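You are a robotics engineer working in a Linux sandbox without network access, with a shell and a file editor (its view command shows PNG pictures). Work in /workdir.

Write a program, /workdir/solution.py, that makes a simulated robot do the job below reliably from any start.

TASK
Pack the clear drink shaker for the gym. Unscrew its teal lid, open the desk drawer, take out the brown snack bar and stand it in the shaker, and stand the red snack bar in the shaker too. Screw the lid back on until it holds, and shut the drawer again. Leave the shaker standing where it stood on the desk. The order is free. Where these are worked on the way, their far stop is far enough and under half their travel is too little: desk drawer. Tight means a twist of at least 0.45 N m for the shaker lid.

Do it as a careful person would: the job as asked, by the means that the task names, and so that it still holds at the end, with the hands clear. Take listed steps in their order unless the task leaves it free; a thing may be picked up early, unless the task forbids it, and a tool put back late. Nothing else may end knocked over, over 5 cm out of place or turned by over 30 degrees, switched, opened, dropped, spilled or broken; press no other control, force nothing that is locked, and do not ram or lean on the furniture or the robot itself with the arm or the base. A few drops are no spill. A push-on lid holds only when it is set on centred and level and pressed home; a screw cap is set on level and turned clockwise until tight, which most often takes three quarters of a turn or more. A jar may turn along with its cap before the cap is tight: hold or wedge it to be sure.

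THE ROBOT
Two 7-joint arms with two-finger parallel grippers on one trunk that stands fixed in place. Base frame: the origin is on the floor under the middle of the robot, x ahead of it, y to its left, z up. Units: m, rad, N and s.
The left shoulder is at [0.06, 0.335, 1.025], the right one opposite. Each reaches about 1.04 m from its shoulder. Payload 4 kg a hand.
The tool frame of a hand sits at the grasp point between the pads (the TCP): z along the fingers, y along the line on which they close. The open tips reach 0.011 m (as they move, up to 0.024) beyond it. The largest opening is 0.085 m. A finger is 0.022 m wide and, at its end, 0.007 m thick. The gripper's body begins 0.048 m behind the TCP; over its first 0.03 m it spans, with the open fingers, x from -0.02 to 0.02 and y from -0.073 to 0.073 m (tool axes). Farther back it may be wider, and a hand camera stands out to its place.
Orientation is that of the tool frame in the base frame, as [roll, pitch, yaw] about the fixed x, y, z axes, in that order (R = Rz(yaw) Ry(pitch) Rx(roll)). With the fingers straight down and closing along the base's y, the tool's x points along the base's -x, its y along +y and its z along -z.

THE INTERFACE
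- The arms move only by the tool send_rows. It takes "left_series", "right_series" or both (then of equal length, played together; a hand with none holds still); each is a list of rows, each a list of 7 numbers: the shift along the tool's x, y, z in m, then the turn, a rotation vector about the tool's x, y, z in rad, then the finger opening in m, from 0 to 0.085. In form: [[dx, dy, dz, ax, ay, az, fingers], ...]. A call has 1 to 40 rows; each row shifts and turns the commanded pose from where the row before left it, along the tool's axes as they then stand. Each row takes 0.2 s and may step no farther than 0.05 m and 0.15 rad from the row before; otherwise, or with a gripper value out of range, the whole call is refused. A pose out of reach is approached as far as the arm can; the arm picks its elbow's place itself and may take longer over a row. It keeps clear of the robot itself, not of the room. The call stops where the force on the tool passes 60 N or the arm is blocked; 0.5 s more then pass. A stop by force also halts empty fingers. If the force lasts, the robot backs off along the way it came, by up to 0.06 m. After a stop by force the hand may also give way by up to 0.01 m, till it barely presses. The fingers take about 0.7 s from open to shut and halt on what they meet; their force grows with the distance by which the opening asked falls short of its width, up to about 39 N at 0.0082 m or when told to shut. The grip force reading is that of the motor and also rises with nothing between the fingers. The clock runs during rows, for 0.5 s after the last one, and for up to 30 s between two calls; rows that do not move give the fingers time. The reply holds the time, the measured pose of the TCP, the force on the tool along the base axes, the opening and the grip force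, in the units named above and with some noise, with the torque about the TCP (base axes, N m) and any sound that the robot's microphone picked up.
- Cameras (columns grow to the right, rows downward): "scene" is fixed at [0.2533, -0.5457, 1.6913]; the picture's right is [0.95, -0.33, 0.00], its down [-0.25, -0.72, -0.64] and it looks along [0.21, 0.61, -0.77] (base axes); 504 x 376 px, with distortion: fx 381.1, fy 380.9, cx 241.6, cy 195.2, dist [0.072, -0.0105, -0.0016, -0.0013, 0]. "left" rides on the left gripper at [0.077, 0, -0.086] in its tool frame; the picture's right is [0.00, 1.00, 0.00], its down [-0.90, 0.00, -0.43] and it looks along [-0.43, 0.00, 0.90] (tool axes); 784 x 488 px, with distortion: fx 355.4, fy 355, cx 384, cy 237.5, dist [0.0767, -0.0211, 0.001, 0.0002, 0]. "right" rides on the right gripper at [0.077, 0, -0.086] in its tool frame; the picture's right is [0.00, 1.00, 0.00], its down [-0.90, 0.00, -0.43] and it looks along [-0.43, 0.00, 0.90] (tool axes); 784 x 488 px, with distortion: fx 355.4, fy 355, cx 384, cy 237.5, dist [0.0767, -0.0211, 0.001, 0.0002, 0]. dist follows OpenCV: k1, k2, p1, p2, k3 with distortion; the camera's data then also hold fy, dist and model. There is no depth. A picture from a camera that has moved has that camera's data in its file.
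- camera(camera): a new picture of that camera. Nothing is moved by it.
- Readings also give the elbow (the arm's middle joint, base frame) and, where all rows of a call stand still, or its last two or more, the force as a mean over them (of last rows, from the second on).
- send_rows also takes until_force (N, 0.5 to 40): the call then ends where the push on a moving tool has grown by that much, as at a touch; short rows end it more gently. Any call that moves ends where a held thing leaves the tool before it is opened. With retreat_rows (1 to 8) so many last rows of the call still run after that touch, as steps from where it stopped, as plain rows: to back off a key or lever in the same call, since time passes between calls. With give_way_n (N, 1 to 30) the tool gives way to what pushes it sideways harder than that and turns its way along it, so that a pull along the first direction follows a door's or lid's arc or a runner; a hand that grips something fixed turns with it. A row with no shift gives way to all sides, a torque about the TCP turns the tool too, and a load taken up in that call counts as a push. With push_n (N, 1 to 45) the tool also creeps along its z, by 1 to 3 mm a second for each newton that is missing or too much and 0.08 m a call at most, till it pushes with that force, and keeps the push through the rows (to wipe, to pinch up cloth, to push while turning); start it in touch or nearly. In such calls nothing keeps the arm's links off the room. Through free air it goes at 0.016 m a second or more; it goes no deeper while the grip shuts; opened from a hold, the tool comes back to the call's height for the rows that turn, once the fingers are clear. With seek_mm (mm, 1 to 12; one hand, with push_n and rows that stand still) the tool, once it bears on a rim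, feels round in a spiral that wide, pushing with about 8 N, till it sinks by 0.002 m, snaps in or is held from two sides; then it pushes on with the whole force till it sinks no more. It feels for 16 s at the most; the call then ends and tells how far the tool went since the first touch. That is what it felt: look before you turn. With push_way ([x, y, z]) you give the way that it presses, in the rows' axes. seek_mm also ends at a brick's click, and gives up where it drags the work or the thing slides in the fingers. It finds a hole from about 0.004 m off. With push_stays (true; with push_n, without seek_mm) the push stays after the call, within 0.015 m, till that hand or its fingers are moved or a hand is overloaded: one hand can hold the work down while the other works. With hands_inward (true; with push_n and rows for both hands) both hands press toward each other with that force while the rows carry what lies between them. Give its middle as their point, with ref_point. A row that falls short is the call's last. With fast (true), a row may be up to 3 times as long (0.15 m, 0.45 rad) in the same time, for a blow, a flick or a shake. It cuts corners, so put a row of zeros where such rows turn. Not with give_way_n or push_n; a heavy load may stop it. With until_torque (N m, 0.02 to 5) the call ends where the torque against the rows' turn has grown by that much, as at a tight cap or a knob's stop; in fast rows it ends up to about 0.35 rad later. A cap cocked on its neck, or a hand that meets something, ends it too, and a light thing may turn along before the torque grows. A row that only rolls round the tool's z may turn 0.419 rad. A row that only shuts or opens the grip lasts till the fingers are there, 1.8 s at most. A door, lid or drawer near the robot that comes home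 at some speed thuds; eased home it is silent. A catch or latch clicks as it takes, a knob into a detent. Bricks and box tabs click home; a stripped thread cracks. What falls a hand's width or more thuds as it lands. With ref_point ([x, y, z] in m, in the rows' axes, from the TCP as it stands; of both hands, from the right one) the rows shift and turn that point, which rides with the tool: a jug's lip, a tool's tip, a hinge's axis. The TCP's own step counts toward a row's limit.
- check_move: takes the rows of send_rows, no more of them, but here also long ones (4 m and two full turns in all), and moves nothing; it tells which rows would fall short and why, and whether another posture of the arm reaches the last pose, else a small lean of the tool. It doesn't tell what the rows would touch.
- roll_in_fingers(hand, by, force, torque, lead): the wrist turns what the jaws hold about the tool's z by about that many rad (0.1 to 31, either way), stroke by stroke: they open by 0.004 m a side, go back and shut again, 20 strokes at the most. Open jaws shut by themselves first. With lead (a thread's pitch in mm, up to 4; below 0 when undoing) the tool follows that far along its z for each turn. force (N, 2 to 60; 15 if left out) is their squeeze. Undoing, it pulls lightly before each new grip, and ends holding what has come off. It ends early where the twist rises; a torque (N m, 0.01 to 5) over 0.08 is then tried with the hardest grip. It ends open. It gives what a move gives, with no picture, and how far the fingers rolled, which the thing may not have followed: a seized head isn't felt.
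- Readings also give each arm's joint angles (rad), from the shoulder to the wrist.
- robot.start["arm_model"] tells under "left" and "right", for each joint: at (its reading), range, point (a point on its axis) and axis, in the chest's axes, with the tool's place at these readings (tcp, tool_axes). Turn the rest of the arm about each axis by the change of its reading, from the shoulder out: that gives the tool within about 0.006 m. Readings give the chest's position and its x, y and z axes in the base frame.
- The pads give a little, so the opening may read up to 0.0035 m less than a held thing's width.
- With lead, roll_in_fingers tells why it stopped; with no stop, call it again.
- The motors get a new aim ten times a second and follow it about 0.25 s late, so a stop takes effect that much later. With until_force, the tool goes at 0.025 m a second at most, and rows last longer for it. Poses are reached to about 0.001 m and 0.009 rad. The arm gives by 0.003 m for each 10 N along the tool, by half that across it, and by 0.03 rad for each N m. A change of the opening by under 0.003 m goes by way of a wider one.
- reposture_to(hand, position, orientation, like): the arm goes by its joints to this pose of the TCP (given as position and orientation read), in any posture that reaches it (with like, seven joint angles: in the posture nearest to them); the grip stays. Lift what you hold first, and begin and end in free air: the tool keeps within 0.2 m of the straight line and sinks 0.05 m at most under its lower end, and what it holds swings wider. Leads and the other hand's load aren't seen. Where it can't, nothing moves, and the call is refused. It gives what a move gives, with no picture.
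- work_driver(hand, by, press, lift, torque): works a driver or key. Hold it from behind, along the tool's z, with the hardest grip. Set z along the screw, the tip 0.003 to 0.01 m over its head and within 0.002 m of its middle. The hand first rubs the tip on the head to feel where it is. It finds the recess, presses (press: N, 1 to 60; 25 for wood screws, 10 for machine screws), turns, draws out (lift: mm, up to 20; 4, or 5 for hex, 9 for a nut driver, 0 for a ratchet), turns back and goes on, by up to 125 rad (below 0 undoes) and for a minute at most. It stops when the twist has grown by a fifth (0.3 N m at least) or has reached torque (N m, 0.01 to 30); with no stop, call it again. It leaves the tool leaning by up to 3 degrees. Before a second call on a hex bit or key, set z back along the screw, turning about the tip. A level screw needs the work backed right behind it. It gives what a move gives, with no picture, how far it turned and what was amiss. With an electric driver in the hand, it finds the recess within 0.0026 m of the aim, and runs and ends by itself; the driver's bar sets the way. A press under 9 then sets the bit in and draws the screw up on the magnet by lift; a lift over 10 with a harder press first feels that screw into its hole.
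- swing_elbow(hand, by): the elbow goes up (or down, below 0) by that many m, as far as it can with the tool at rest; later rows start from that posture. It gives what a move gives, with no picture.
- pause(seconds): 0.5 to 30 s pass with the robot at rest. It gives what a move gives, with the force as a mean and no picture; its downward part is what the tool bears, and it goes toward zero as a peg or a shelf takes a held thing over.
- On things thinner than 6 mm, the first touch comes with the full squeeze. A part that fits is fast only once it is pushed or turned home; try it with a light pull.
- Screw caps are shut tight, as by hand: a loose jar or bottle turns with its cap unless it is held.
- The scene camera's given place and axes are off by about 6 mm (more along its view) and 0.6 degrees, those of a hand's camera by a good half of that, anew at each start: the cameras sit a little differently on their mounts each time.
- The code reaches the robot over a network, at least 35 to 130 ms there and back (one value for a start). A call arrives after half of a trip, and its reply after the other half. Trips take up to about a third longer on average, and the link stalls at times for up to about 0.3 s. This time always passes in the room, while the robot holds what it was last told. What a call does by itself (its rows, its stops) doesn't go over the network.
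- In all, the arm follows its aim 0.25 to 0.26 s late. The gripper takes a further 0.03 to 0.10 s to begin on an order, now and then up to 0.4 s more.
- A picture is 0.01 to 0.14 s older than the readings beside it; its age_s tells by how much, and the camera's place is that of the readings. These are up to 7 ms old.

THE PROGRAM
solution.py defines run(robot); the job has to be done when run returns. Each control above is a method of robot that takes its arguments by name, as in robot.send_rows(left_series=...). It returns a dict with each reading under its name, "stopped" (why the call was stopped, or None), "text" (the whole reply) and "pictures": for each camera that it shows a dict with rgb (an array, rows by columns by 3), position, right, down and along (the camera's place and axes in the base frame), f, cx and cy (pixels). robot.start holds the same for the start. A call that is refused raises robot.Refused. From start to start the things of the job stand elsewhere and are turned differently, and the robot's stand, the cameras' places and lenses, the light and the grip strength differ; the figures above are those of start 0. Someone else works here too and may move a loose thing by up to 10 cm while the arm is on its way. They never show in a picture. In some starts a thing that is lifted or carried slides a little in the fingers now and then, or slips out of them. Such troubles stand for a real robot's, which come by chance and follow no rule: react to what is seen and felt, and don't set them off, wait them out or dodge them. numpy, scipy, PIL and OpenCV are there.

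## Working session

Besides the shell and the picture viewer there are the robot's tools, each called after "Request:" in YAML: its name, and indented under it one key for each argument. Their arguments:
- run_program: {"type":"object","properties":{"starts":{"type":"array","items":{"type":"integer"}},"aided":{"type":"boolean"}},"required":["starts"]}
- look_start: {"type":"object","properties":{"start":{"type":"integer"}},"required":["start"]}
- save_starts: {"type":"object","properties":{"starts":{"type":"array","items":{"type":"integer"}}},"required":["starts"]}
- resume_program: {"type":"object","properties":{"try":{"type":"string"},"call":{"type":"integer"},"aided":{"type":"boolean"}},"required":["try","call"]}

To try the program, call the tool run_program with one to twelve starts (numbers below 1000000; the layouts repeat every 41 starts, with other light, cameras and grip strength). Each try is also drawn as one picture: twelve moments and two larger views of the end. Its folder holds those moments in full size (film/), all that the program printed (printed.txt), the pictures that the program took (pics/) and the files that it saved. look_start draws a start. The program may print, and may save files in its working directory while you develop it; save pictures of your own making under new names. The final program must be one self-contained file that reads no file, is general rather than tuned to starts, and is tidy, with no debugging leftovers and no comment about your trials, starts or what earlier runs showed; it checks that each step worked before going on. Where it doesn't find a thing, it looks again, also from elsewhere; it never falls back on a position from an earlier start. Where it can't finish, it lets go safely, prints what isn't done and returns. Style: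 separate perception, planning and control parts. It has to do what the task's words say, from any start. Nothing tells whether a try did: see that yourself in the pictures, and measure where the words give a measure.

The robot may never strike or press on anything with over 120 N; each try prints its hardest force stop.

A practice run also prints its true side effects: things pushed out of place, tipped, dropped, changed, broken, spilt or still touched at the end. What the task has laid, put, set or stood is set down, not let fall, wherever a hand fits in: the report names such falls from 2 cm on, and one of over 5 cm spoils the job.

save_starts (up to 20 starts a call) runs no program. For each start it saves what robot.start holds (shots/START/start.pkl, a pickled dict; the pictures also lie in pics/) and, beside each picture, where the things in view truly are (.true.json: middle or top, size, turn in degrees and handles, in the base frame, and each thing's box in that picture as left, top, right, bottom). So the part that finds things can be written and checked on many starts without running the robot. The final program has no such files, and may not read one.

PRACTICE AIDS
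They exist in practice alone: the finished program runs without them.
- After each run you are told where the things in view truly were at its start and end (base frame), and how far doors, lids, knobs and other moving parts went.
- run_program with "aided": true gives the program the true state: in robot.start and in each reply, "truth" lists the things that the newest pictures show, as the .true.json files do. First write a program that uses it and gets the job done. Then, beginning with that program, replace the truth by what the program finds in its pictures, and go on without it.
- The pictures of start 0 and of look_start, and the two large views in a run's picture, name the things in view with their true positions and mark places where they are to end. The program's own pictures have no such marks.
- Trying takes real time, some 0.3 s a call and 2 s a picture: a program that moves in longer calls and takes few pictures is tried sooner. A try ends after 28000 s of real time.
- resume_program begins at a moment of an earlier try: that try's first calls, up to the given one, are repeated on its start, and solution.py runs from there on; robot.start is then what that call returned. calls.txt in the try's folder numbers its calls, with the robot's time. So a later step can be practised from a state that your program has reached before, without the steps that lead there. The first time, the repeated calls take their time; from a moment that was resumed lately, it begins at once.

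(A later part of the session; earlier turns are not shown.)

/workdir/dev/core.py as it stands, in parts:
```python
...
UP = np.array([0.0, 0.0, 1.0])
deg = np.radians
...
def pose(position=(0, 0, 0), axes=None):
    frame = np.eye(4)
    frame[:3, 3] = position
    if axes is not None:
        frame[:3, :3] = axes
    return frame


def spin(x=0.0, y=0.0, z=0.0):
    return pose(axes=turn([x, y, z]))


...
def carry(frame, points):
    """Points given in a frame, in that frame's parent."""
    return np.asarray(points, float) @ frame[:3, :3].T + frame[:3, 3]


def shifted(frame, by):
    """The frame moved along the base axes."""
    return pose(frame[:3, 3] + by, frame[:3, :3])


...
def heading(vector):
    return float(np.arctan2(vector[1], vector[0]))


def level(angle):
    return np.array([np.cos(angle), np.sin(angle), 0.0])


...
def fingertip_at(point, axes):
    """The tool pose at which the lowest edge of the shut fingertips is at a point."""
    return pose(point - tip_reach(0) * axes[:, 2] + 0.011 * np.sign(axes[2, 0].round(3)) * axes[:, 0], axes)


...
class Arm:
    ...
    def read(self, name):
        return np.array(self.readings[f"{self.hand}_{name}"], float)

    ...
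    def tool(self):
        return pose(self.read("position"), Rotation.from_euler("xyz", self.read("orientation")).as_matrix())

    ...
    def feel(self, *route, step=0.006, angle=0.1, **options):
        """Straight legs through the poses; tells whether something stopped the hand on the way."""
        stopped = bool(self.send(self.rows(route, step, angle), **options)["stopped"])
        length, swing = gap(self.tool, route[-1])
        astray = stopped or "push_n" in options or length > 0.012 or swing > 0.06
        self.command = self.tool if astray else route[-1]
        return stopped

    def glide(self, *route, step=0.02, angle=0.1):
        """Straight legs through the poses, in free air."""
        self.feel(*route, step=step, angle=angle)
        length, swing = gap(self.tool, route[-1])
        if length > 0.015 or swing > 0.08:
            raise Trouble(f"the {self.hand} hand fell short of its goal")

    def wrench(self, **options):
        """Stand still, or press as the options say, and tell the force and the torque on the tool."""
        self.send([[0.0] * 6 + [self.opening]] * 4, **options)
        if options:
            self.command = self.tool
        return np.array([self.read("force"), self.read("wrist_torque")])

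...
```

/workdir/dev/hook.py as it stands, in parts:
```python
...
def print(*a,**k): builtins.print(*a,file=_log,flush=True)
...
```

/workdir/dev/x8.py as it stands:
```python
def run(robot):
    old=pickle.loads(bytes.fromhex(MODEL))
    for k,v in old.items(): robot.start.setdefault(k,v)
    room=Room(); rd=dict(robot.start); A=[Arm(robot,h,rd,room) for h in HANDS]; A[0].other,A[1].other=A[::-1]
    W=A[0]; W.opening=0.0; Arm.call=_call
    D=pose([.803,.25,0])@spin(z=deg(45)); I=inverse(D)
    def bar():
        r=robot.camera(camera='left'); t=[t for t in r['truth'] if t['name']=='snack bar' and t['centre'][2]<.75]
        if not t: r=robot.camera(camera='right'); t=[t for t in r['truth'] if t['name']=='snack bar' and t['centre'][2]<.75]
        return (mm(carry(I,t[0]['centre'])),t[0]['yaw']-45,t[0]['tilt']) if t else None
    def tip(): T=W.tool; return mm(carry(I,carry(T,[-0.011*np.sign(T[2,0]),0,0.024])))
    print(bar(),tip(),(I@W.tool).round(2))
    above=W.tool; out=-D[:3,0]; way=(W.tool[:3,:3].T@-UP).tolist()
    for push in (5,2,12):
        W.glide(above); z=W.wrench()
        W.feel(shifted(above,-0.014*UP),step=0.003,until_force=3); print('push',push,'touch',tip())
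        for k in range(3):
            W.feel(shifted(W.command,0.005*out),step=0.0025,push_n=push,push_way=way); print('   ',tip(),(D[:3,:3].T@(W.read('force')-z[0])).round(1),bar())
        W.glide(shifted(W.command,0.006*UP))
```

View /workdir/pics/m.png

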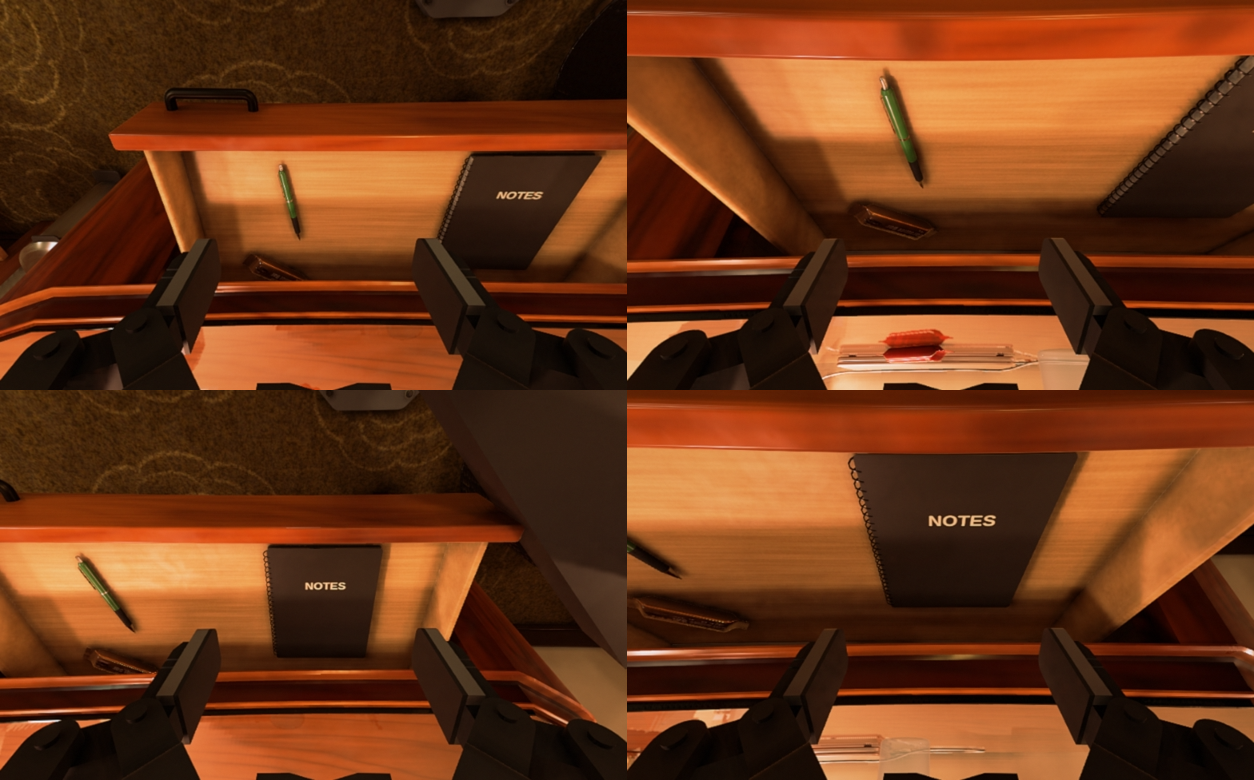

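```bash
cd /workdir && cat src/b_see.py
```

```text
# ================================================================ perception

def sample(image, pixels):
    spots = pixels.astype(np.float32).reshape(-1, pixels.shape[-2], 2)
    parts = [cv2.remap(image, spots[i:i + 30000], None, cv2.INTER_LINEAR) for i in range(0, len(spots), 30000)]
    return np.concatenate(parts).reshape(pixels.shape[:-1] + image.shape[2:])


def disc(size):
    return cv2.getStructuringElement(cv2.MORPH_ELLIPSE, (int(size) | 1,) * 2)


class View:
    """A picture, its camera, and the part of it that the robot does not hide."""

    def __init__(self, picture, correction=np.eye(4)):
        self.rgb = cv2.GaussianBlur(picture["rgb"].astype(np.float32), (0, 0), 0.7)
        self.place = carry(correction, picture["position"])
        self.axes = np.array([picture[name] for name in ("right", "down", "along")]) @ correction[:3, :3].T
        self.focal = np.array([picture["f"], picture.get("fy", picture["f"])])
        self.centre = np.array([picture["cx"], picture["cy"]])
        self.lens = picture.get("dist", np.zeros(5))
        self.clear = np.ones(self.rgb.shape[:2], np.float32)

    def project(self, points):
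        local = (points - self.place) @ self.axes.T
        x, y = np.moveaxis(local[..., :2] / np.maximum(local[..., 2:], 1e-4), -1, 0)
        k1, k2, p1, p2, k3 = self.lens
        r = np.minimum(x * x + y * y, 2.0)
        gain = 1 + r * (k1 + r * (k2 + r * k3)) + 2 * (p1 * y.clip(-2, 2) + p2 * x.clip(-2, 2))
        return np.clip(np.stack([x * gain + p2 * r, y * gain + p1 * r], -1), -30, 30) * self.focal + self.centre

    def hide(self, points):
        """Leave out what lies behind a convex body."""
        points = points[(points - self.place) @ self.axes[2] > 0.01]
        if len(points) > 2:
            cv2.fillConvexPoly(self.clear, cv2.convexHull(self.project(points).round().astype(np.int32)), 0.0)

    def hide_balls(self, balls):
        for *centre, radius in balls:
            self.hide(centre + 1.05 * radius * unit(lattice((1, 1, 1), 1)[1:]))


class Plan:
    """A view redrawn on a rectangle in the level plane of a frame, as if seen from above."""

    def __init__(self, view, frame, low, high, pitch):
        self.frame, self.low, self.pitch = frame, np.array(low), pitch
        self.eye = carry(inverse(frame), view.place)
        x, y = np.meshgrid(*(np.arange(a, b, pitch) for a, b in zip(low, high)))
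        self.spots = np.dstack([x, y, np.zeros_like(x)])
        pixels = view.project(carry(frame, self.spots))
        self.rgb, self.clear = sample(view.rgb, pixels), np.float32(sample(view.clear, pixels) > 0.99)

    def project(self, points):
        ray = carry(inverse(self.frame), points) - self.eye
        return ((self.eye - ray * self.eye[2] / np.minimum(ray[..., 2:], -1e-3))[..., :2] - self.low) / self.pitch

    def crossings(self, height):
        """Where the lines of sight to the spots pass a height above the floor."""
        share = min(1.0, (height - self.frame[2, 3]) / self.eye[2])
        return np.moveaxis(self.spots + share * (self.eye - self.spots), -1, 0)[:2]

    def covered(self, body):
        """The part of the plan that a convex body covers."""
        hull = cv2.convexHull(self.project(body).round().astype(np.int32))
        return cv2.fillConvexPoly(np.zeros_like(self.clear), hull, 1.0)


def nudged(frame, moves):
    """The frame after each of some moves (a shift and a turn, in its own axes)."""
    steps = np.tile(np.eye(4), (len(moves), 1, 1))
    steps[:, :3, :3], steps[:, :3, 3] = turn(moves[:, 3:]), moves[:, :3]
    return frame @ steps


def lattice(steps, counts):
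    """All moves of up to so many steps either way along each axis whose step is not zero; the first is no move."""
    counts = np.broadcast_to(counts, len(steps)) * np.not_equal(steps, 0)
    return np.array(list(itertools.product(*(sorted(range(-n, n + 1), key=abs) for n in counts)))) * np.array(steps)


def settle(frame, score, steps, counts=2):
    """Move a frame to where a score is highest: over a lattice of moves first, and on by ever smaller steps."""
    moves = lattice(steps, counts)
    for size in (1, 0.5, 0.5, 0.25, 0.25, 0.125):
        trials = nudged(frame, moves)
        frame = trials[score(trials).argmax()]
        moves = size * lattice(steps, 1)
    return frame


def carry_all(frames, points):
    return points @ np.swapaxes(frames[:, :3, :3], 1, 2) + frames[:, None, :3, 3]


class Edges:
    """Spots along straight edges of a thing, each with its outward direction in one view."""

    def __init__(self, view, frame, starts, ends, spacing=5.0):
        def pixels(points):
            return view.project(carry(frame, points))

        counts = np.clip(np.linalg.norm(pixels(ends) - pixels(starts), axis=1) / spacing, 1, 40).astype(int)
        runs = np.repeat(ends - starts, counts, axis=0)
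        shares = np.concatenate([(np.arange(count) + 0.5) / count for count in counts])
        self.points = np.repeat(starts, counts, axis=0) + runs * shares[:, None]
        self.normals = unit(pixels(self.points + 0.01 * runs) - pixels(self.points) + 1e-9)[:, ::-1] * [-1, 1]
        self.view = view

    @classmethod
    def around(cls, view, frame, corners):
        """The edges of a level polygon whose corners run anticlockwise."""
        return cls(view, frame, corners, np.roll(corners, -1, axis=0))

    @classmethod
    def silhouette(cls, view, frame, body):
        """The outline of a convex body."""
        pixels = view.project(carry(frame, body)).astype(np.float32)
        return cls.around(view, frame, body[cv2.convexHull(pixels, clockwise=True, returnPoints=False)[:, 0]])

    def contrast(self, image, frames, reach, ways=None):
        """For each frame and spot, how much higher the image is just inside than just outside; nan where hidden."""
        pixels, ways = self.view.project(carry_all(frames, self.points)), self.normals if ways is None else ways
        inner, outer = pixels - reach * ways, pixels + reach * ways
        step = sample(image, inner) - sample(image, outer)
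        if image.ndim == 3:
            step = np.linalg.norm(step, axis=-1)
        return np.where(sample(self.view.clear, inner) * sample(self.view.clear, outer) > 0.99, step, np.nan)

    def match(self, image, reach, scale):
        """A score for frames: how many of the spots show a contrast of about this scale."""
        return lambda frames: np.nansum(np.tanh(self.contrast(image, frames, reach).clip(0) / scale), axis=1)

    def facing(self, ways):
        """For each spot and each of some directions in the view, how far the spot belongs to that side."""
        return np.clip(self.normals @ unit(ways).T, 0, None) ** 8

    def strict_match(self, image, reach, scale, sides, weights):
        """A score from 0 to 1, for which an edge must run the right way and each side of the thing must show."""
        shares, ways = sides / (sides.sum(0) + 1e-9), (self.normals, self.normals[:, ::-1] * [-1, 1])

        def score(frames):
            across, along = (self.contrast(image, frames, reach, way) for way in ways)
            shown = np.nan_to_num(np.tanh((across - np.abs(along)).clip(0) / scale), nan=0.3) @ shares
            return np.exp(np.average(np.log(shown + 0.1), axis=1, weights=weights)) - 0.1
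        return score


def box(x, y, z):
    return np.array(list(itertools.product(x, y, z)))


def finger_bodies(width):
    """Convex bodies, in the tool frame, that cover the fingers and the palm."""
    inner, tip = width / 2 - 0.001, tip_reach(width) + 0.001
    pad = box((-0.012, 0.012), (inner, inner + 0.011), (tip - 0.04, tip))
    heel = box((-0.014, 0.016), (inner, inner + 0.021), (tip - 0.036,))
    back = np.vstack([heel, box((-0.008, 0.008), (inner + 0.016,), (tip - 0.006,))])
    link = np.vstack([heel, box((-0.02, 0.02), (0.008, 0.058 + 0.2 * width), (-0.06,))])
    palm = box((-0.02, 0.034), (0, 0.03), (-0.07, -0.058))
    return [body * [1, side, 1] for side in (1, -1) for body in (pad, back, link, palm)]


# Straight edges of a fully open finger's pad, in the tool frame: start and end of each.
PAD_EDGES = np.array([
    [(0.011, 0.0442, -0.026), (0.011, 0.0442, 0.006)], [(0.011, 0.0493, -0.026), (0.011, 0.0493, 0.006)],
    [(0.011, 0.0445, -0.0264), (0.011, 0.049, -0.0264)], [(0.011, 0.0435, 0.0079), (0.011, 0.0485, 0.0079)],
    [(-0.011, 0.0427, -0.02), (-0.011, 0.0427, 0.005)], [(-0.006, 0.0425, 0.0108), (0.007, 0.0425, 0.0108)]])


class Eye:
    """A hand's camera, which learns how it sits on its mount from the finger pads in its pictures."""

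    def __init__(self):
        self.correction, self.match = np.eye(4), 0.45

    def calibrate(self, picture, tool):
        view, ahead = View(picture), spin(y=CAMERA_PITCH)
        pads = carry(inverse(ahead), np.vstack([PAD_EDGES, PAD_EDGES * [1, -1, 1]]))
        edges = Edges(view, tool @ ahead, pads[:, 0], pads[:, 1], spacing=3.0)
        seen = settle(tool @ ahead, edges.match(view.rgb, 2.5, 60), (0.0013, 0.0012, 0.002, 0, 0, 0), 7)
        match = edges.match(view.rgb, 1.3, 60)
        seen = settle(seen, match, (0.0004, 0.0004, 0.0007, 0, 0, 0.004), 3)
        share = match(seen[None])[0] / len(edges.points)
        if share > self.match:
            self.correction, self.match = ahead @ inverse(seen) @ tool, share

    def view(self, picture, tool, width):
        if width > WIDE - 0.001 and self.match < 0.8:
            self.calibrate(picture, tool)
        view = View(picture, tool @ self.correction @ inverse(tool))
        for body in finger_bodies(width):
            view.hide(carry(tool, body))
        return view


# ---------------------------------------------------------------- the desk

def woodiness(rgb):
    return rgb[..., 0] - rgb[..., 1]


def squared_up(views, desk):
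    """The desk's frame, turned to fit the lines of its front edge, which is a little slanted."""
    turns, sharpness = deg(np.arange(-4, 4.01, 0.1)), []
    for yaw in turns:
        edge = shifted(desk @ pose([DESK_EDGE, -0.04, 0]) @ spin(z=yaw), DESK_TOP * UP)
        plans = [Plan(view, edge, (-0.07, -0.4), (0.03, 0.4), 0.002) for view in views]
        steps = [np.tanh(np.diff(np.log(plan.rgb[..., 0] + 10)) / 0.15) * plan.clear[:, 1:] * plan.clear[:, :-1]
                 for plan in plans]
        sharpness.append(sum(np.sum(step.mean(0) ** 2) for step in steps))
    return desk @ spin(z=turns[np.argmax(sharpness)] - FRONT_SLANT)


def find_desk(views):
    """The desk's frame, from the outline of its red wooden top and of the laptop on it, or None."""
    pitch, half = 0.01, 90
    plans = [Plan(view, pose(DESK_TOP * UP), (-0.1, -1.5), (2.0, 1.8), pitch) for view in views]
    seen = sum(plan.clear for plan in plans)
    wood = sum(woodiness(plan.rgb) * plan.clear for plan in plans) / np.maximum(seen, 1)
    vote = np.float32(np.tanh(6 * (wood / max(1.0, np.percentile(wood[seen > 0], 97)) - 0.62)) * (seen > 0))
    options = []
    for yaw in deg(np.arange(-75, 76, 3)):
        top, laptop = (cv2.fillPoly(np.zeros((2 * half + 1,) * 2, np.float32),
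                                    [(carry(spin(z=yaw), corners)[:, :2] / pitch + half).round().astype(np.int32)], 1.0)
                       for corners in (DESK_OUTLINE, LAPTOP))
        pattern = 2 * (top - 2 * laptop * top) - cv2.dilate(top, disc(0.16 / pitch))
        score = cv2.filter2D(vote, -1, pattern / top.sum(), borderType=cv2.BORDER_CONSTANT)
        options.append((score.max(), pose(plans[0].spots.reshape(-1, 3)[score.argmax()]) @ spin(z=yaw)))
    score, desk = max(options, key=lambda option: option[0])
    for reach, step, count, turning in ((4.0, 0.012, 4, 1.5), (2.0, 0.004, 4, 0.0)):
        matches = [Edges.around(view, desk, corners).match(cv2.morphologyEx(image, cv2.MORPH_OPEN, disc(13)), reach, 50)
                   for view in views for corners, image in ((DESK_OUTLINE, woodiness(view.rgb)), (LAPTOP, view.rgb[..., 2]))]
        desk = settle(desk, lambda frames: sum(match(frames) for match in matches),
                      (step, step, 0, 0, 0, turning * step), count)
        if turning:
            desk = squared_up(views, desk)
    LOG["desk"] = score
    return desk if score > 0.55 else None


# ---------------------------------------------------------------- the shaker and its lid

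LID_BODY = np.vstack([ring(LID_RADIUS, z) for z in (0.0, LID_HEIGHT)])
CAPPED_BODY = np.vstack([ring(RING_RADIUS, RING_HEIGHT - RING_THICK / 2), ring(LID_RADIUS, LID_TOP)])


def tealness(rgb):
    """0 on wood, a half on white or grey, 1 on the lid's teal."""
    red, green = rgb[..., 0], rgb[..., 1]
    return np.clip(0.5 + 2 * (green - red) / (green + red + 20), 0, 1)


def dark_tealness(rgb):
    return tealness(rgb) + 1 - rgb[..., 0] / 255


def near_arc(radius, z, spread=70, count=7):
    """Points on the side of a circle that faces -x."""
    return np.array([-radius * level(angle) + z * UP for angle in deg(np.linspace(-spread, spread, count))])


def facing_frames(view, desk, height, near):
    """Frames at a height all over the desk, or around a place on it, with x pointing away from the camera."""
    middle = (0.1, -0.05) if near is None else carry(inverse(desk), near[:3, 3])[:2]
    half = (0.27, 0.65) if near is None else (0.14, 0.14)
    x, y = np.meshgrid(*(np.arange(m - h, m + h, 0.005 if near is None else 0.003) for m, h in zip(middle, half)))
    places = carry(desk, np.column_stack([x.ravel(), y.ravel(), np.full(x.size, height)]))
    away = places - view.place
    moves = np.column_stack([places, np.zeros((x.size, 2)), np.arctan2(away[:, 1], away[:, 0])])
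    return nudged(np.eye(4), moves[np.hypot(away[:, 0], away[:, 1]) > 0.02])


def values_at(view, image, frames, points):
    return sample(image * view.clear, view.project(carry_all(frames, points)))


def teal_share(view, frames, points):
    """1 where the points are teal on the whole, less where they are as red as the wood."""
    return np.clip(5 * values_at(view, cv2.dilate(tealness(view.rgb), disc(3)), frames, points).mean(1) - 1.1, 0, 1)


def lid_likeness(view, frames):
    """How well a dark teal band, with nothing like it beside or below, stands on each frame; the top may glare."""
    tone = np.clip(2 * dark_tealness(view.rgb) - 1.6, 0, 1)
    ribs = np.vstack([near_arc(LID_RADIUS, z, 72) for z in (0.004, 0.012)])
    band, top, beside, below = (values_at(view, tone, frames, points).mean(1) for points in (
        ribs, ring(0.03, LID_HEIGHT, 8), np.vstack([near_arc(LID_RADIUS + 0.007, z, 80, 2) for z in (0.004, 0.012)]),
        near_arc(LID_RADIUS + 0.006, -0.01, 40)))
    return (0.85 * band + 0.15 * top - 0.6 * beside - 0.4 * below) * teal_share(view, frames, ribs)


def line_likeness(view, frames, margin, spread):
    """How well a thin teal line runs along the near side of a ring on each frame."""
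    tone = cv2.dilate(dark_tealness(view.rgb), disc(3))
    on, above, below = (values_at(view, tone, frames, near_arc(RING_RADIUS - 0.8 * z, z, spread, 9))
                        for z in (0, margin, -margin))
    line = np.tanh((on - np.maximum(above, below)).clip(0) / 0.3).mean(1)
    return line * teal_share(view, frames, near_arc(RING_RADIUS, 0, spread))


def ring_likeness(view, frames):
    """How well such a line runs on each frame and also ends where the ring does."""
    tone = cv2.dilate(dark_tealness(view.rgb), disc(3))
    on, *beyond = (values_at(view, tone, frames, near_arc(RING_RADIUS + out, z, 72, 2))
                   for out, z in ((0, 0), (0.005, 0), (0.005, 0.001), (0.005, -0.001)))
    ends = np.tanh((on - np.max(beyond, axis=0)).clip(0) / 0.3).mean(1)
    return line_likeness(view, frames, 0.005, 72) * (0.6 + 0.4 * ends)


def likeliest(views, likeness, desk, height, near):
    """The highest likeness, and the view and the frame that have it."""
    options = []
    for view in views:
        frames = facing_frames(view, desk, height, near)
        if near is not None:
            frames = np.concatenate([frames @ pose(z * UP) for z in (0, 0.0015, -0.0015)])
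        scores = likeness(view, frames)
        options.append((scores.max(), view, frames[scores.argmax()]))
    return max(options, key=lambda option: option[0])


def body_match(view, frame, reach, body):
    """A score for frames near this one: how well a teal body's outline shows, at its sides and its foot above all."""
    right, down = np.diff(view.project(carry(frame, body[0, 2] * UP + [(0, 0.01, 0), (0, 0, 0), (0, 0, -0.01)])), axis=0)
    edges = Edges.silhouette(view, frame, body)
    sides = edges.facing(np.array([right, -right, down, -down]) + 1e-9)
    return edges.strict_match(dark_tealness(view.rgb), reach, 0.4, sides, (1, 1, 1, 0.3))


def ring_match(view, frame, reach, height):
    """The same for the ring at a height over the frame: its dark lower edge, its ends and the clear wall below them."""
    distance = max(0.052, np.linalg.norm(carry(inverse(frame), view.place)[:2]))

    def visible_arc(radius, z, count):
        return near_arc(radius, z, np.degrees(np.arccos(radius / distance)), count)

    def flanks(radius, low, high, spacing, scale):
        edges = Edges(view, frame, visible_arc(radius, low, 2), visible_arc(radius, high, 2), spacing)
        return edges.strict_match(view.rgb, reach, scale, np.eye(2)[np.int32(edges.points[:, 1] > 0)], np.ones(2))

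    edge, shoulder = height - RING_THICK / 2, height - RING_HEIGHT + SHAKER_SHOULDER
    arc = visible_arc(RING_RADIUS, edge, 16)
    foot = Edges(view, frame, arc[:-1], arc[1:], spacing=4.0)
    zones = np.digitize(foot.points[:, 1] / arc[0, 1], (-0.8, -0.45, 0.45, 0.8))
    foot = foot.strict_match(dark_tealness(view.rgb), reach, 0.4, np.eye(5)[zones], np.ones(5))
    ends = flanks(RING_RADIUS, edge + 0.3 * RING_THICK, edge + 1.1 * RING_THICK, 1.0, 50)
    wall = flanks(SHAKER_RADIUS, shoulder - min(0.1, 0.25 * distance), shoulder, 5.0, 25)
    return lambda frames: foot(frames) * (0.3 + 0.25 * ends(frames) + 0.45 * wall(frames))


def fit_outline(view, frame, matcher, shape, steps, counts):
    """Fit an outline to a view; gives the frame and the match."""
    frame = settle(frame, matcher(view, frame, 1.8, shape), steps, counts)
    match = matcher(view, frame, 1.4, shape)
    frame = settle(frame, match, np.multiply(steps, 0.5), 1)
    return frame, match(frame[None])[0]


def find_shaker(views, desk, capped, near=None):
    """The frame of the shaker standing on the desk, from its teal lid or the teal ring round its neck, or None."""
    likeness, height = (lid_likeness, LID_TOP - LID_HEIGHT) if capped else (ring_likeness, RING_HEIGHT)
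    score, view, frame = likeliest(views, likeness, desk, DESK_TOP + height, near)
    close = np.linalg.norm(frame[:3, 3] - view.place) < 0.35
    steps = (0.002, 0.0008, 0.0006, 0, 0, 0) if close else (0.003, 0.002, 0, 0, 0, 0)
    frame[2, 3] = DESK_TOP
    frame, match = fit_outline(view, frame, *((body_match, CAPPED_BODY) if capped else (ring_match, RING_HEIGHT)),
                               steps, (12, 6, 6, 0, 0, 0))
    LOG["shaker"] = score, match, frame[2, 3] - DESK_TOP
    return pose([*frame[:2, 3], DESK_TOP]) if score > 0.3 and match > 0.25 and score + match > 0.8 else None


def shaker_in_fingers(view, guess, held):
    """The frame of the shaker between the fingers of the hand that took the view (or None), and whether it is capped.

    Standing, it may be a little off along the desk; held, it may have slid along its axis or swung between the pads.
    """
    waist, height = guess @ pose(SHAKER_WAIST * UP), RING_HEIGHT - SHAKER_WAIST
    facing = spin(z=heading(-carry(inverse(waist), view.place)))
    steps = np.array([0.0007, 0.0007, 0.0004, 0, 0.01 * held, 0])
    moves = lattice(steps, (0, 5, 100, 0, 17, 0) if held else (24, 9, 8, 0, 0, 0))
    trials = nudged(waist @ facing @ pose(-0.02 * held * UP), moves)
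    line = line_likeness(view, trials @ pose(height * UP), 0.002, 45)
    likely = trials[np.argsort(-line)[:4000]][:np.sum(line >= 0.8 * line.max())]
    waist = likely[ring_match(view, likely[0], 2.5, height)(likely).argmax()]
    waist, match = fit_outline(view, waist, ring_match, height, 0.5 * steps, (5, 3, 3, 0, 3, 0))
    band = values_at(view, dark_tealness(view.rgb), waist[None], near_arc(LID_RADIUS, height + 0.0075, 60))
    LOG["held"] = line.max(), match
    frame = waist @ inverse(facing) @ pose(-SHAKER_WAIST * UP)
    return frame if line.max() > 0.6 and match > 0.2 else None, bool(np.median(band) > 1.15)


def find_lid(views, desk, near=None):
    """The frame of the lid lying on the desk, or None."""
    score, view, frame = likeliest(views, lid_likeness, desk, DESK_TOP, near)
    frame, match = fit_outline(view, frame, body_match, LID_BODY, (0.001, 0.001, 0, 0, 0, 0), 9)
    LOG["lid"] = score, match
    return pose(frame[:3, 3]) if score > 0.4 and match > 0.3 else None


# ---------------------------------------------------------------- the bars

BAR_BODY = np.vstack([box((-0.0625, 0.0625), (-0.016, 0.016), (0,)),
                      box((-0.043, 0.043), (-0.017, 0.017), (-0.007, 0.007)),
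                      box((-0.04, 0.04), (-0.012, 0.012), (-0.0105, 0.0105))])
BAR_FACE = box((-0.04, 0.04), (-0.011, 0.011), (0.0105,))


def hue(rgb):
    """0 for red, 1 for yellow; white glare leaves it as it is."""
    return np.clip((rgb[..., 1] - rgb[..., 2]) / (np.maximum(rgb[..., 0] - rgb[..., 2], 0) + 8), 0, 0.6)


def red_relief(plan):
    """From 0 on the wood to 1 on the red wrapper, its lettering wiped out."""
    hues = hue(plan.rgb)
    wood = min(0.33, np.median(hues[plan.clear > 0]))
    red = np.clip(1.4 - 1.5 * hues / wood, 0, 1) * np.clip(woodiness(plan.rgb) / 30 - 1, 0, 1)
    return cv2.morphologyEx(red, cv2.MORPH_CLOSE, disc(0.01 / plan.pitch)) * plan.clear


def brown_relief(plan):
    """By how much each spot is duller than the desk's wood around it, or darker and redder than the drawer's."""
    if plan.frame[2, 3] > DESK_TOP:
        tone = 4 * (plan.rgb[..., 1] + 5) / (plan.rgb[..., 0] + 10)
    else:
        tone = -np.log(plan.rgb[..., 1] + 10) - 2 * hue(plan.rgb)
    tone = cv2.morphologyEx(tone, cv2.MORPH_CLOSE, disc(0.007 / plan.pitch))
    coarse = cv2.blur(np.where(plan.clear > 0, tone, tone.max()), (3, 3))[::3, ::3]
    ground = cv2.morphologyEx(coarse, cv2.MORPH_OPEN, disc(0.03 / plan.pitch))
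    return (tone - cv2.resize(ground, None, fx=3, fy=3)[:len(tone), :tone.shape[1]]).clip(0) * plan.clear


def lettering(plan):
    """High on small light marks."""
    return cv2.morphologyEx(np.log(plan.rgb[..., 1] + 10), cv2.MORPH_TOPHAT, disc(0.012 / plan.pitch)) * plan.clear


def surface_plan(view, room, surface, near):
    """The desk's top or the drawer's floor, or the part around a place, with all left out that hides it."""
    front = DRAWER_FRONT + DRAWER_WALL - room.pulled
    low, high = ((-0.17, -0.7), (0.43, 0.6)) if surface == DESK_TOP else ((front, -DRAWER_HALF), (0.05, DRAWER_HALF))
    if near is not None:
        middle = carry(inverse(room.desk), near[:3, 3])[:2]
        low, high = middle - 0.2, middle + 0.2
    plan = Plan(view, shifted(room.desk, (surface + BAR_THICK / 2) * UP), low, high, 0.0015)
    if surface == DESK_TOP:
        lamp = np.vstack([ring(0.12, z) + [*LAMP, 0] for z in (DESK_TOP, DESK_TOP + 0.02)])
        plan.clear *= plan.covered(carry(room.desk, DESK_OUTLINE * [0.96, 0.99, 1])) * (1 - plan.covered(carry(room.desk, lamp)))
        plan.clear *= 1 - cv2.dilate(plan.covered(carry(room.desk, LAPTOP)), disc(0.03 / plan.pitch))
        for name in room.things.keys() & {"shaker", "lid"}:
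            plan.clear *= 1 - plan.covered((room.things[name][:, None, :3] + room.things[name][:, None, 3:] * 1.1
                                            * unit(lattice((1, 1, 1), 1)[1:])).reshape(-1, 3))
    else:
        for height in (surface + BAR_THICK / 2, DRAWER_RIM):
            x, y = plan.crossings(height)
            plan.clear *= (x > front + 0.003) & (np.abs(y) < DRAWER_HALF - 0.003) & (x < DRAWER_BACK - room.pulled)
        for height in (DESK_LIP[1] + 0.004, DESK_TOP):
            plan.clear *= plan.crossings(height)[0] < DESK_LIP[0] + 0.002
    return plan


def bar_candidates(plan, evidence):
    """The few frames at which a patch of a bar's size stands out most from the surface around it."""
    evidence, pitch, half = cv2.blur(evidence, (3, 3))[::2, ::2], 2 * plan.pitch, 32
    x, y = np.meshgrid(*[pitch * np.arange(-half, half + 1)] * 2)
    yaws, scores = deg(np.arange(0, 180, 10)), []
    for yaw in yaws:
        along, across = np.abs(x * np.cos(yaw) + y * np.sin(yaw)), np.abs(y * np.cos(yaw) - x * np.sin(yaw))
        inside = (along < 0.056) & (across < 0.016)
        beside = (along < 0.056) & (across > 0.026) & (across < 0.042)
        beyond = (along > 0.07) & (along < 0.09) & (across < 0.02)
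        pattern = inside / inside.sum() - 0.5 * beside / beside.sum() - 0.5 * beyond / beyond.sum()
        scores.append(cv2.filter2D(evidence, -1, np.float32(pattern), borderType=cv2.BORDER_CONSTANT))
    best, turned = np.max(scores, axis=0), np.argmax(scores, axis=0)
    for _ in range(3):
        row, column = np.unravel_index(best.argmax(), best.shape)
        if best[row, column] > 0.15:
            yield best[row, column], plan.frame @ pose(plan.spots[2 * row, 2 * column]) @ spin(z=yaws[turned[row, column]])
        cv2.circle(best, (int(column), int(row)), int(0.05 / pitch), 0.0, -1)


def fit_bar(plan, relief, frame, near):
    """Fit a bar's outline to a plan, leaning a little toward where it was; gives the frame and the match."""
    def familiar(frames):
        return 0.0 if near is None else 0.06 * np.exp(-np.sum((frames[:, :2, 3] - near[:2, 3]) ** 2, axis=1) / 0.012 ** 2)

    for reach, step, count in ((2.5, 0.002, 6), (1.3, 0.001, 2)):
        along, across = (inverse(plan.frame) @ frame)[:2, :2].T
        edges = Edges.silhouette(plan, frame, BAR_BODY)
        sides = edges.facing([across, -across, along, -along])
        match = edges.strict_match(relief, reach, 0.15 * reach, sides, (1, 1, 0.4, 0.4))
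        frame = settle(frame, lambda frames: match(frames) + familiar(frames), (1.5 * step, step, 0, 0, 0, 15 * step), count)
    return frame, match(frame[None])[0]


def find_bar(views, room, name, surface, near=None, lenient=False):
    """The frame of the red or the brown bar lying on a surface, or None; its x keeps close to that of near."""
    red = name == "red bar"
    options = []
    for view in views:
        plan = surface_plan(view, room, surface, near)
        if plan.clear.sum() * plan.pitch ** 2 < 0.01:
            continue
        relief, letters = (red_relief if red else brown_relief)(plan), lettering(plan)
        evidence = 0.6 * np.tanh(relief / 0.5) + 0.5 * np.tanh(cv2.blur(letters, (5, 5)) / 0.15)
        for likeness, frame in bar_candidates(plan, evidence):
            frame, match = fit_bar(plan, relief, frame, near)
            face, whole = (plan.covered(carry(frame, body)) * plan.clear > 0 for body in (BAR_FACE, 0.8 * BAR_BODY))
            if face.sum() > 100 and all(gap(frame, decoy)[0] > 0.03 for decoy in room.decoys):
                options.append((2 * likeness + match + 3 * min(letters[face].mean(), 0.2), frame, likeness, np.percentile(hue(plan.rgb[whole]), 30)))
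    LOG["bar"] = options
    options = [option for option in options if (option[3] < 0.2) == red]
    score, frame = max(options, key=lambda option: option[0], default=(0, None))[:2]
    if score < (1.2 if red else 2.0) - 0.4 * lenient:
        return None
    return frame @ spin(z=np.pi) if near is not None and frame[:3, 0] @ near[:3, 0] < 0 else frame


def bar_in_fingers(view, tool, bar):
    """The frame of a bar that is held by its fin and may have swung between the pads, or None."""
    pads = tool @ pose([0, 0, tip_reach(0) - BAR_FIN / 2])
    edges = Edges.silhouette(view, pads, carry(inverse(pads) @ bar, BAR_BODY * [0.87, 0.97, 1]))
    match = edges.strict_match(view.rgb, 2.5, 40, edges.facing([(1, 0), (-1, 0), (0, -1)]), (1, 1, 2))
    swung = settle(pads, match, (0, 0, 0, 0.008, 0.012, 0), (0, 0, 0, 4, 28, 0))
    LOG["fin"] = match(swung[None])[0], *turn_of(pads[:3, :3].T @ swung[:3, :3])[:2]
    return swung @ inverse(pads) @ bar if match(swung[None])[0] > 0.35 else None
LOG = {}
```

```bash
cd /workdir && python - <<'EOF'
s=open('dev/x8.py').read()
s=s[:s.index("    for push in")]+'''    def state():
        r=robot.camera(camera='left'); t=[t for t in r['truth'] if t['name']=='snack bar' and t['centre'][2]<.75]
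        if not t: r=robot.camera(camera='right'); t=[t for t in r['truth'] if t['name']=='snack bar' and t['centre'][2]<.75]
        return pose(t[0]['centre'])@spin(z=deg(t[0]['yaw']))
    R=W.tool[:3,:3]
    for ang,along,off,push,L in ((115-90+0,0.0,.004,5,.02),(90,0.0,.014,4,.015),(155,-.03,.004,5,.02),(90,0.03,.014,4,.015),(60,0,.011,4,.02),(0,0,0,4,.02)):
        B=state(); w=level(heading(B[:3,0])+deg(ang))
        p=carry(B,[along,-off,0]); p[2]=.667
        touch=fingertip_at(p,R); W.glide(shifted(touch,.006*UP)); z=W.wrench()
        W.feel(shifted(touch,-0.012*UP),step=0.003,until_force=3); print(ang,along,off,'touch',tip(),bar())
        for k in range(2):
            W.feel(shifted(W.command,L/2*w),step=0.004,push_n=push,push_way=way); print('   ',tip(),(D[:3,:3].T@(W.read('force')-z[0])).round(1),bar())
        W.glide(pose([*W.command[:2,3],touch[2,3]+.006],R))
'''
open('dev/x8.py','w').write(s)
EOF
./build model x8
```

```text
(no output)
```

Request:
resume_program:
  try: "026_start30"
  call: 188
  aided: true

```text
start 30: the program ran to its end; ended at 476 s after 61 calls; force stops 0; side effects: none; picture: runs/032_start30/film.png
truly, at the start (base frame, m): drink shaker middle [0.86, 0.235, 0.864], turned -152.0 degrees; desk drawer middle [0.803, 0.25, 0.661], slid to 0.0 (shut 0.0, open 0.3); snack bar middle [0.856, 0.414, 0.79], turned 144.0 degrees
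truly, at the end (base frame, m): drink shaker middle [0.861, 0.233, 0.864], turned -149.0 degrees; desk drawer middle [0.591, 0.038, 0.661], slid to 0.3 (shut 0.0, open 0.3); snack bar middle [0.649, 0.078, 0.656], turned 123.0 degrees; snack bar middle [0.861, 0.235, 0.841], turned -105.0 degrees; pen middle [0.708, -0.042, 0.651], turned 55.0 degrees; notebook middle [0.495, 0.141, 0.652], turned 135.0 degrees; shaker lid middle [0.521, 0.386, 0.79], turned -175.0 degrees
truly, parts that move: desk drawer slides from 0 (shut) to 300 (open) mm: 0 at the start, 0 to 300 on the way, 300 at the end
```

```bash
cd /workdir && tail -n +5 runs/032_start30/log.txt
```

```text
25 0.0 0.004 touch (-139.2 -54.6 666.0) ('(-145.0 -53.0 656.0)', 81.0, 0)
    (-142.5 -47.3 666.0) [ 0.3 -1.6  4.3] ('(-147.8 -44.5 656.0)', 81.0, 1)
    (-144.7 -36.4 665.6) [0.8 0.8 4.7] ('(-151.3 -33.9 657.0)', 81.0, 5)
90 0.0 0.014 touch (-138.3 -34.0 663.1) ('(-153.4 -33.2 657.0)', 81.0, 5)
    (-145.5 -32.9 662.0) [ 0.8 -0.8  3.4] ('(-161.9 -31.8 657.0)', 82.0, 7)
    (-153.6 -31.6 659.8) [ 0.6 -0.1  1.2] ('(-174.7 -30.4 657.0)', 84.0, 9)
155 -0.03 0.004 touch (-174.5 -61.3 666.1) ('(-176.8 -31.1 656.0)', 84.0, 0)
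    (-179.3 -70.2 665.9) [0.1 0.9 5.7] ('(-182.4 -39.6 657.0)', 84.0, 5)
    (-184.4 -78.5 665.6) [0.4 0.9 5.6] ('(-187.4 -48.8 657.0)', 84.0, 5)
90 0.03 0.014 touch (-171.7 -19.5 662.6) ('(-188.8 -48.8 657.0)', 85.0, 6)
    (-178.0 -18.9 662.5) [ 0.8 -0.7  4. ] ('(-195.2 -48.1 657.0)', 85.0, 5)
    (-186.7 -17.6 662.1) [ 0.8 -0.3  3.2] ('(-204.4 -47.4 657.0)', 86.0, 5)
60 0 0.011 touch (-195.5 -49.0 662.1) ('(-211.4 -44.5 658.0)', 78.0, 19)
    (-203.1 -44.0 663.4) [ 1.1 -0.1  2.7] ('(-217.1 -40.3 657.0)', 78.0, 5)
    (-211.3 -37.5 661.0) [ 0.8 -0.   1.1] ('(-228.4 -33.2 658.0)', 78.0, 20)
0 0 0 touch (-234.2 -32.0 666.3) ('(-234.1 -31.8 656.0)', 78.0, 0)
    (-233.0 -23.8 666.3) [-2.2 -1.5  4. ] ('(-232.6 -24.7 656.0)', 78.0, 0)
    (-230.3 -12.1 666.2) [-1.1 -0.9  4.8] ('(-230.5 -12.7 656.0)', 78.0, 0)
```

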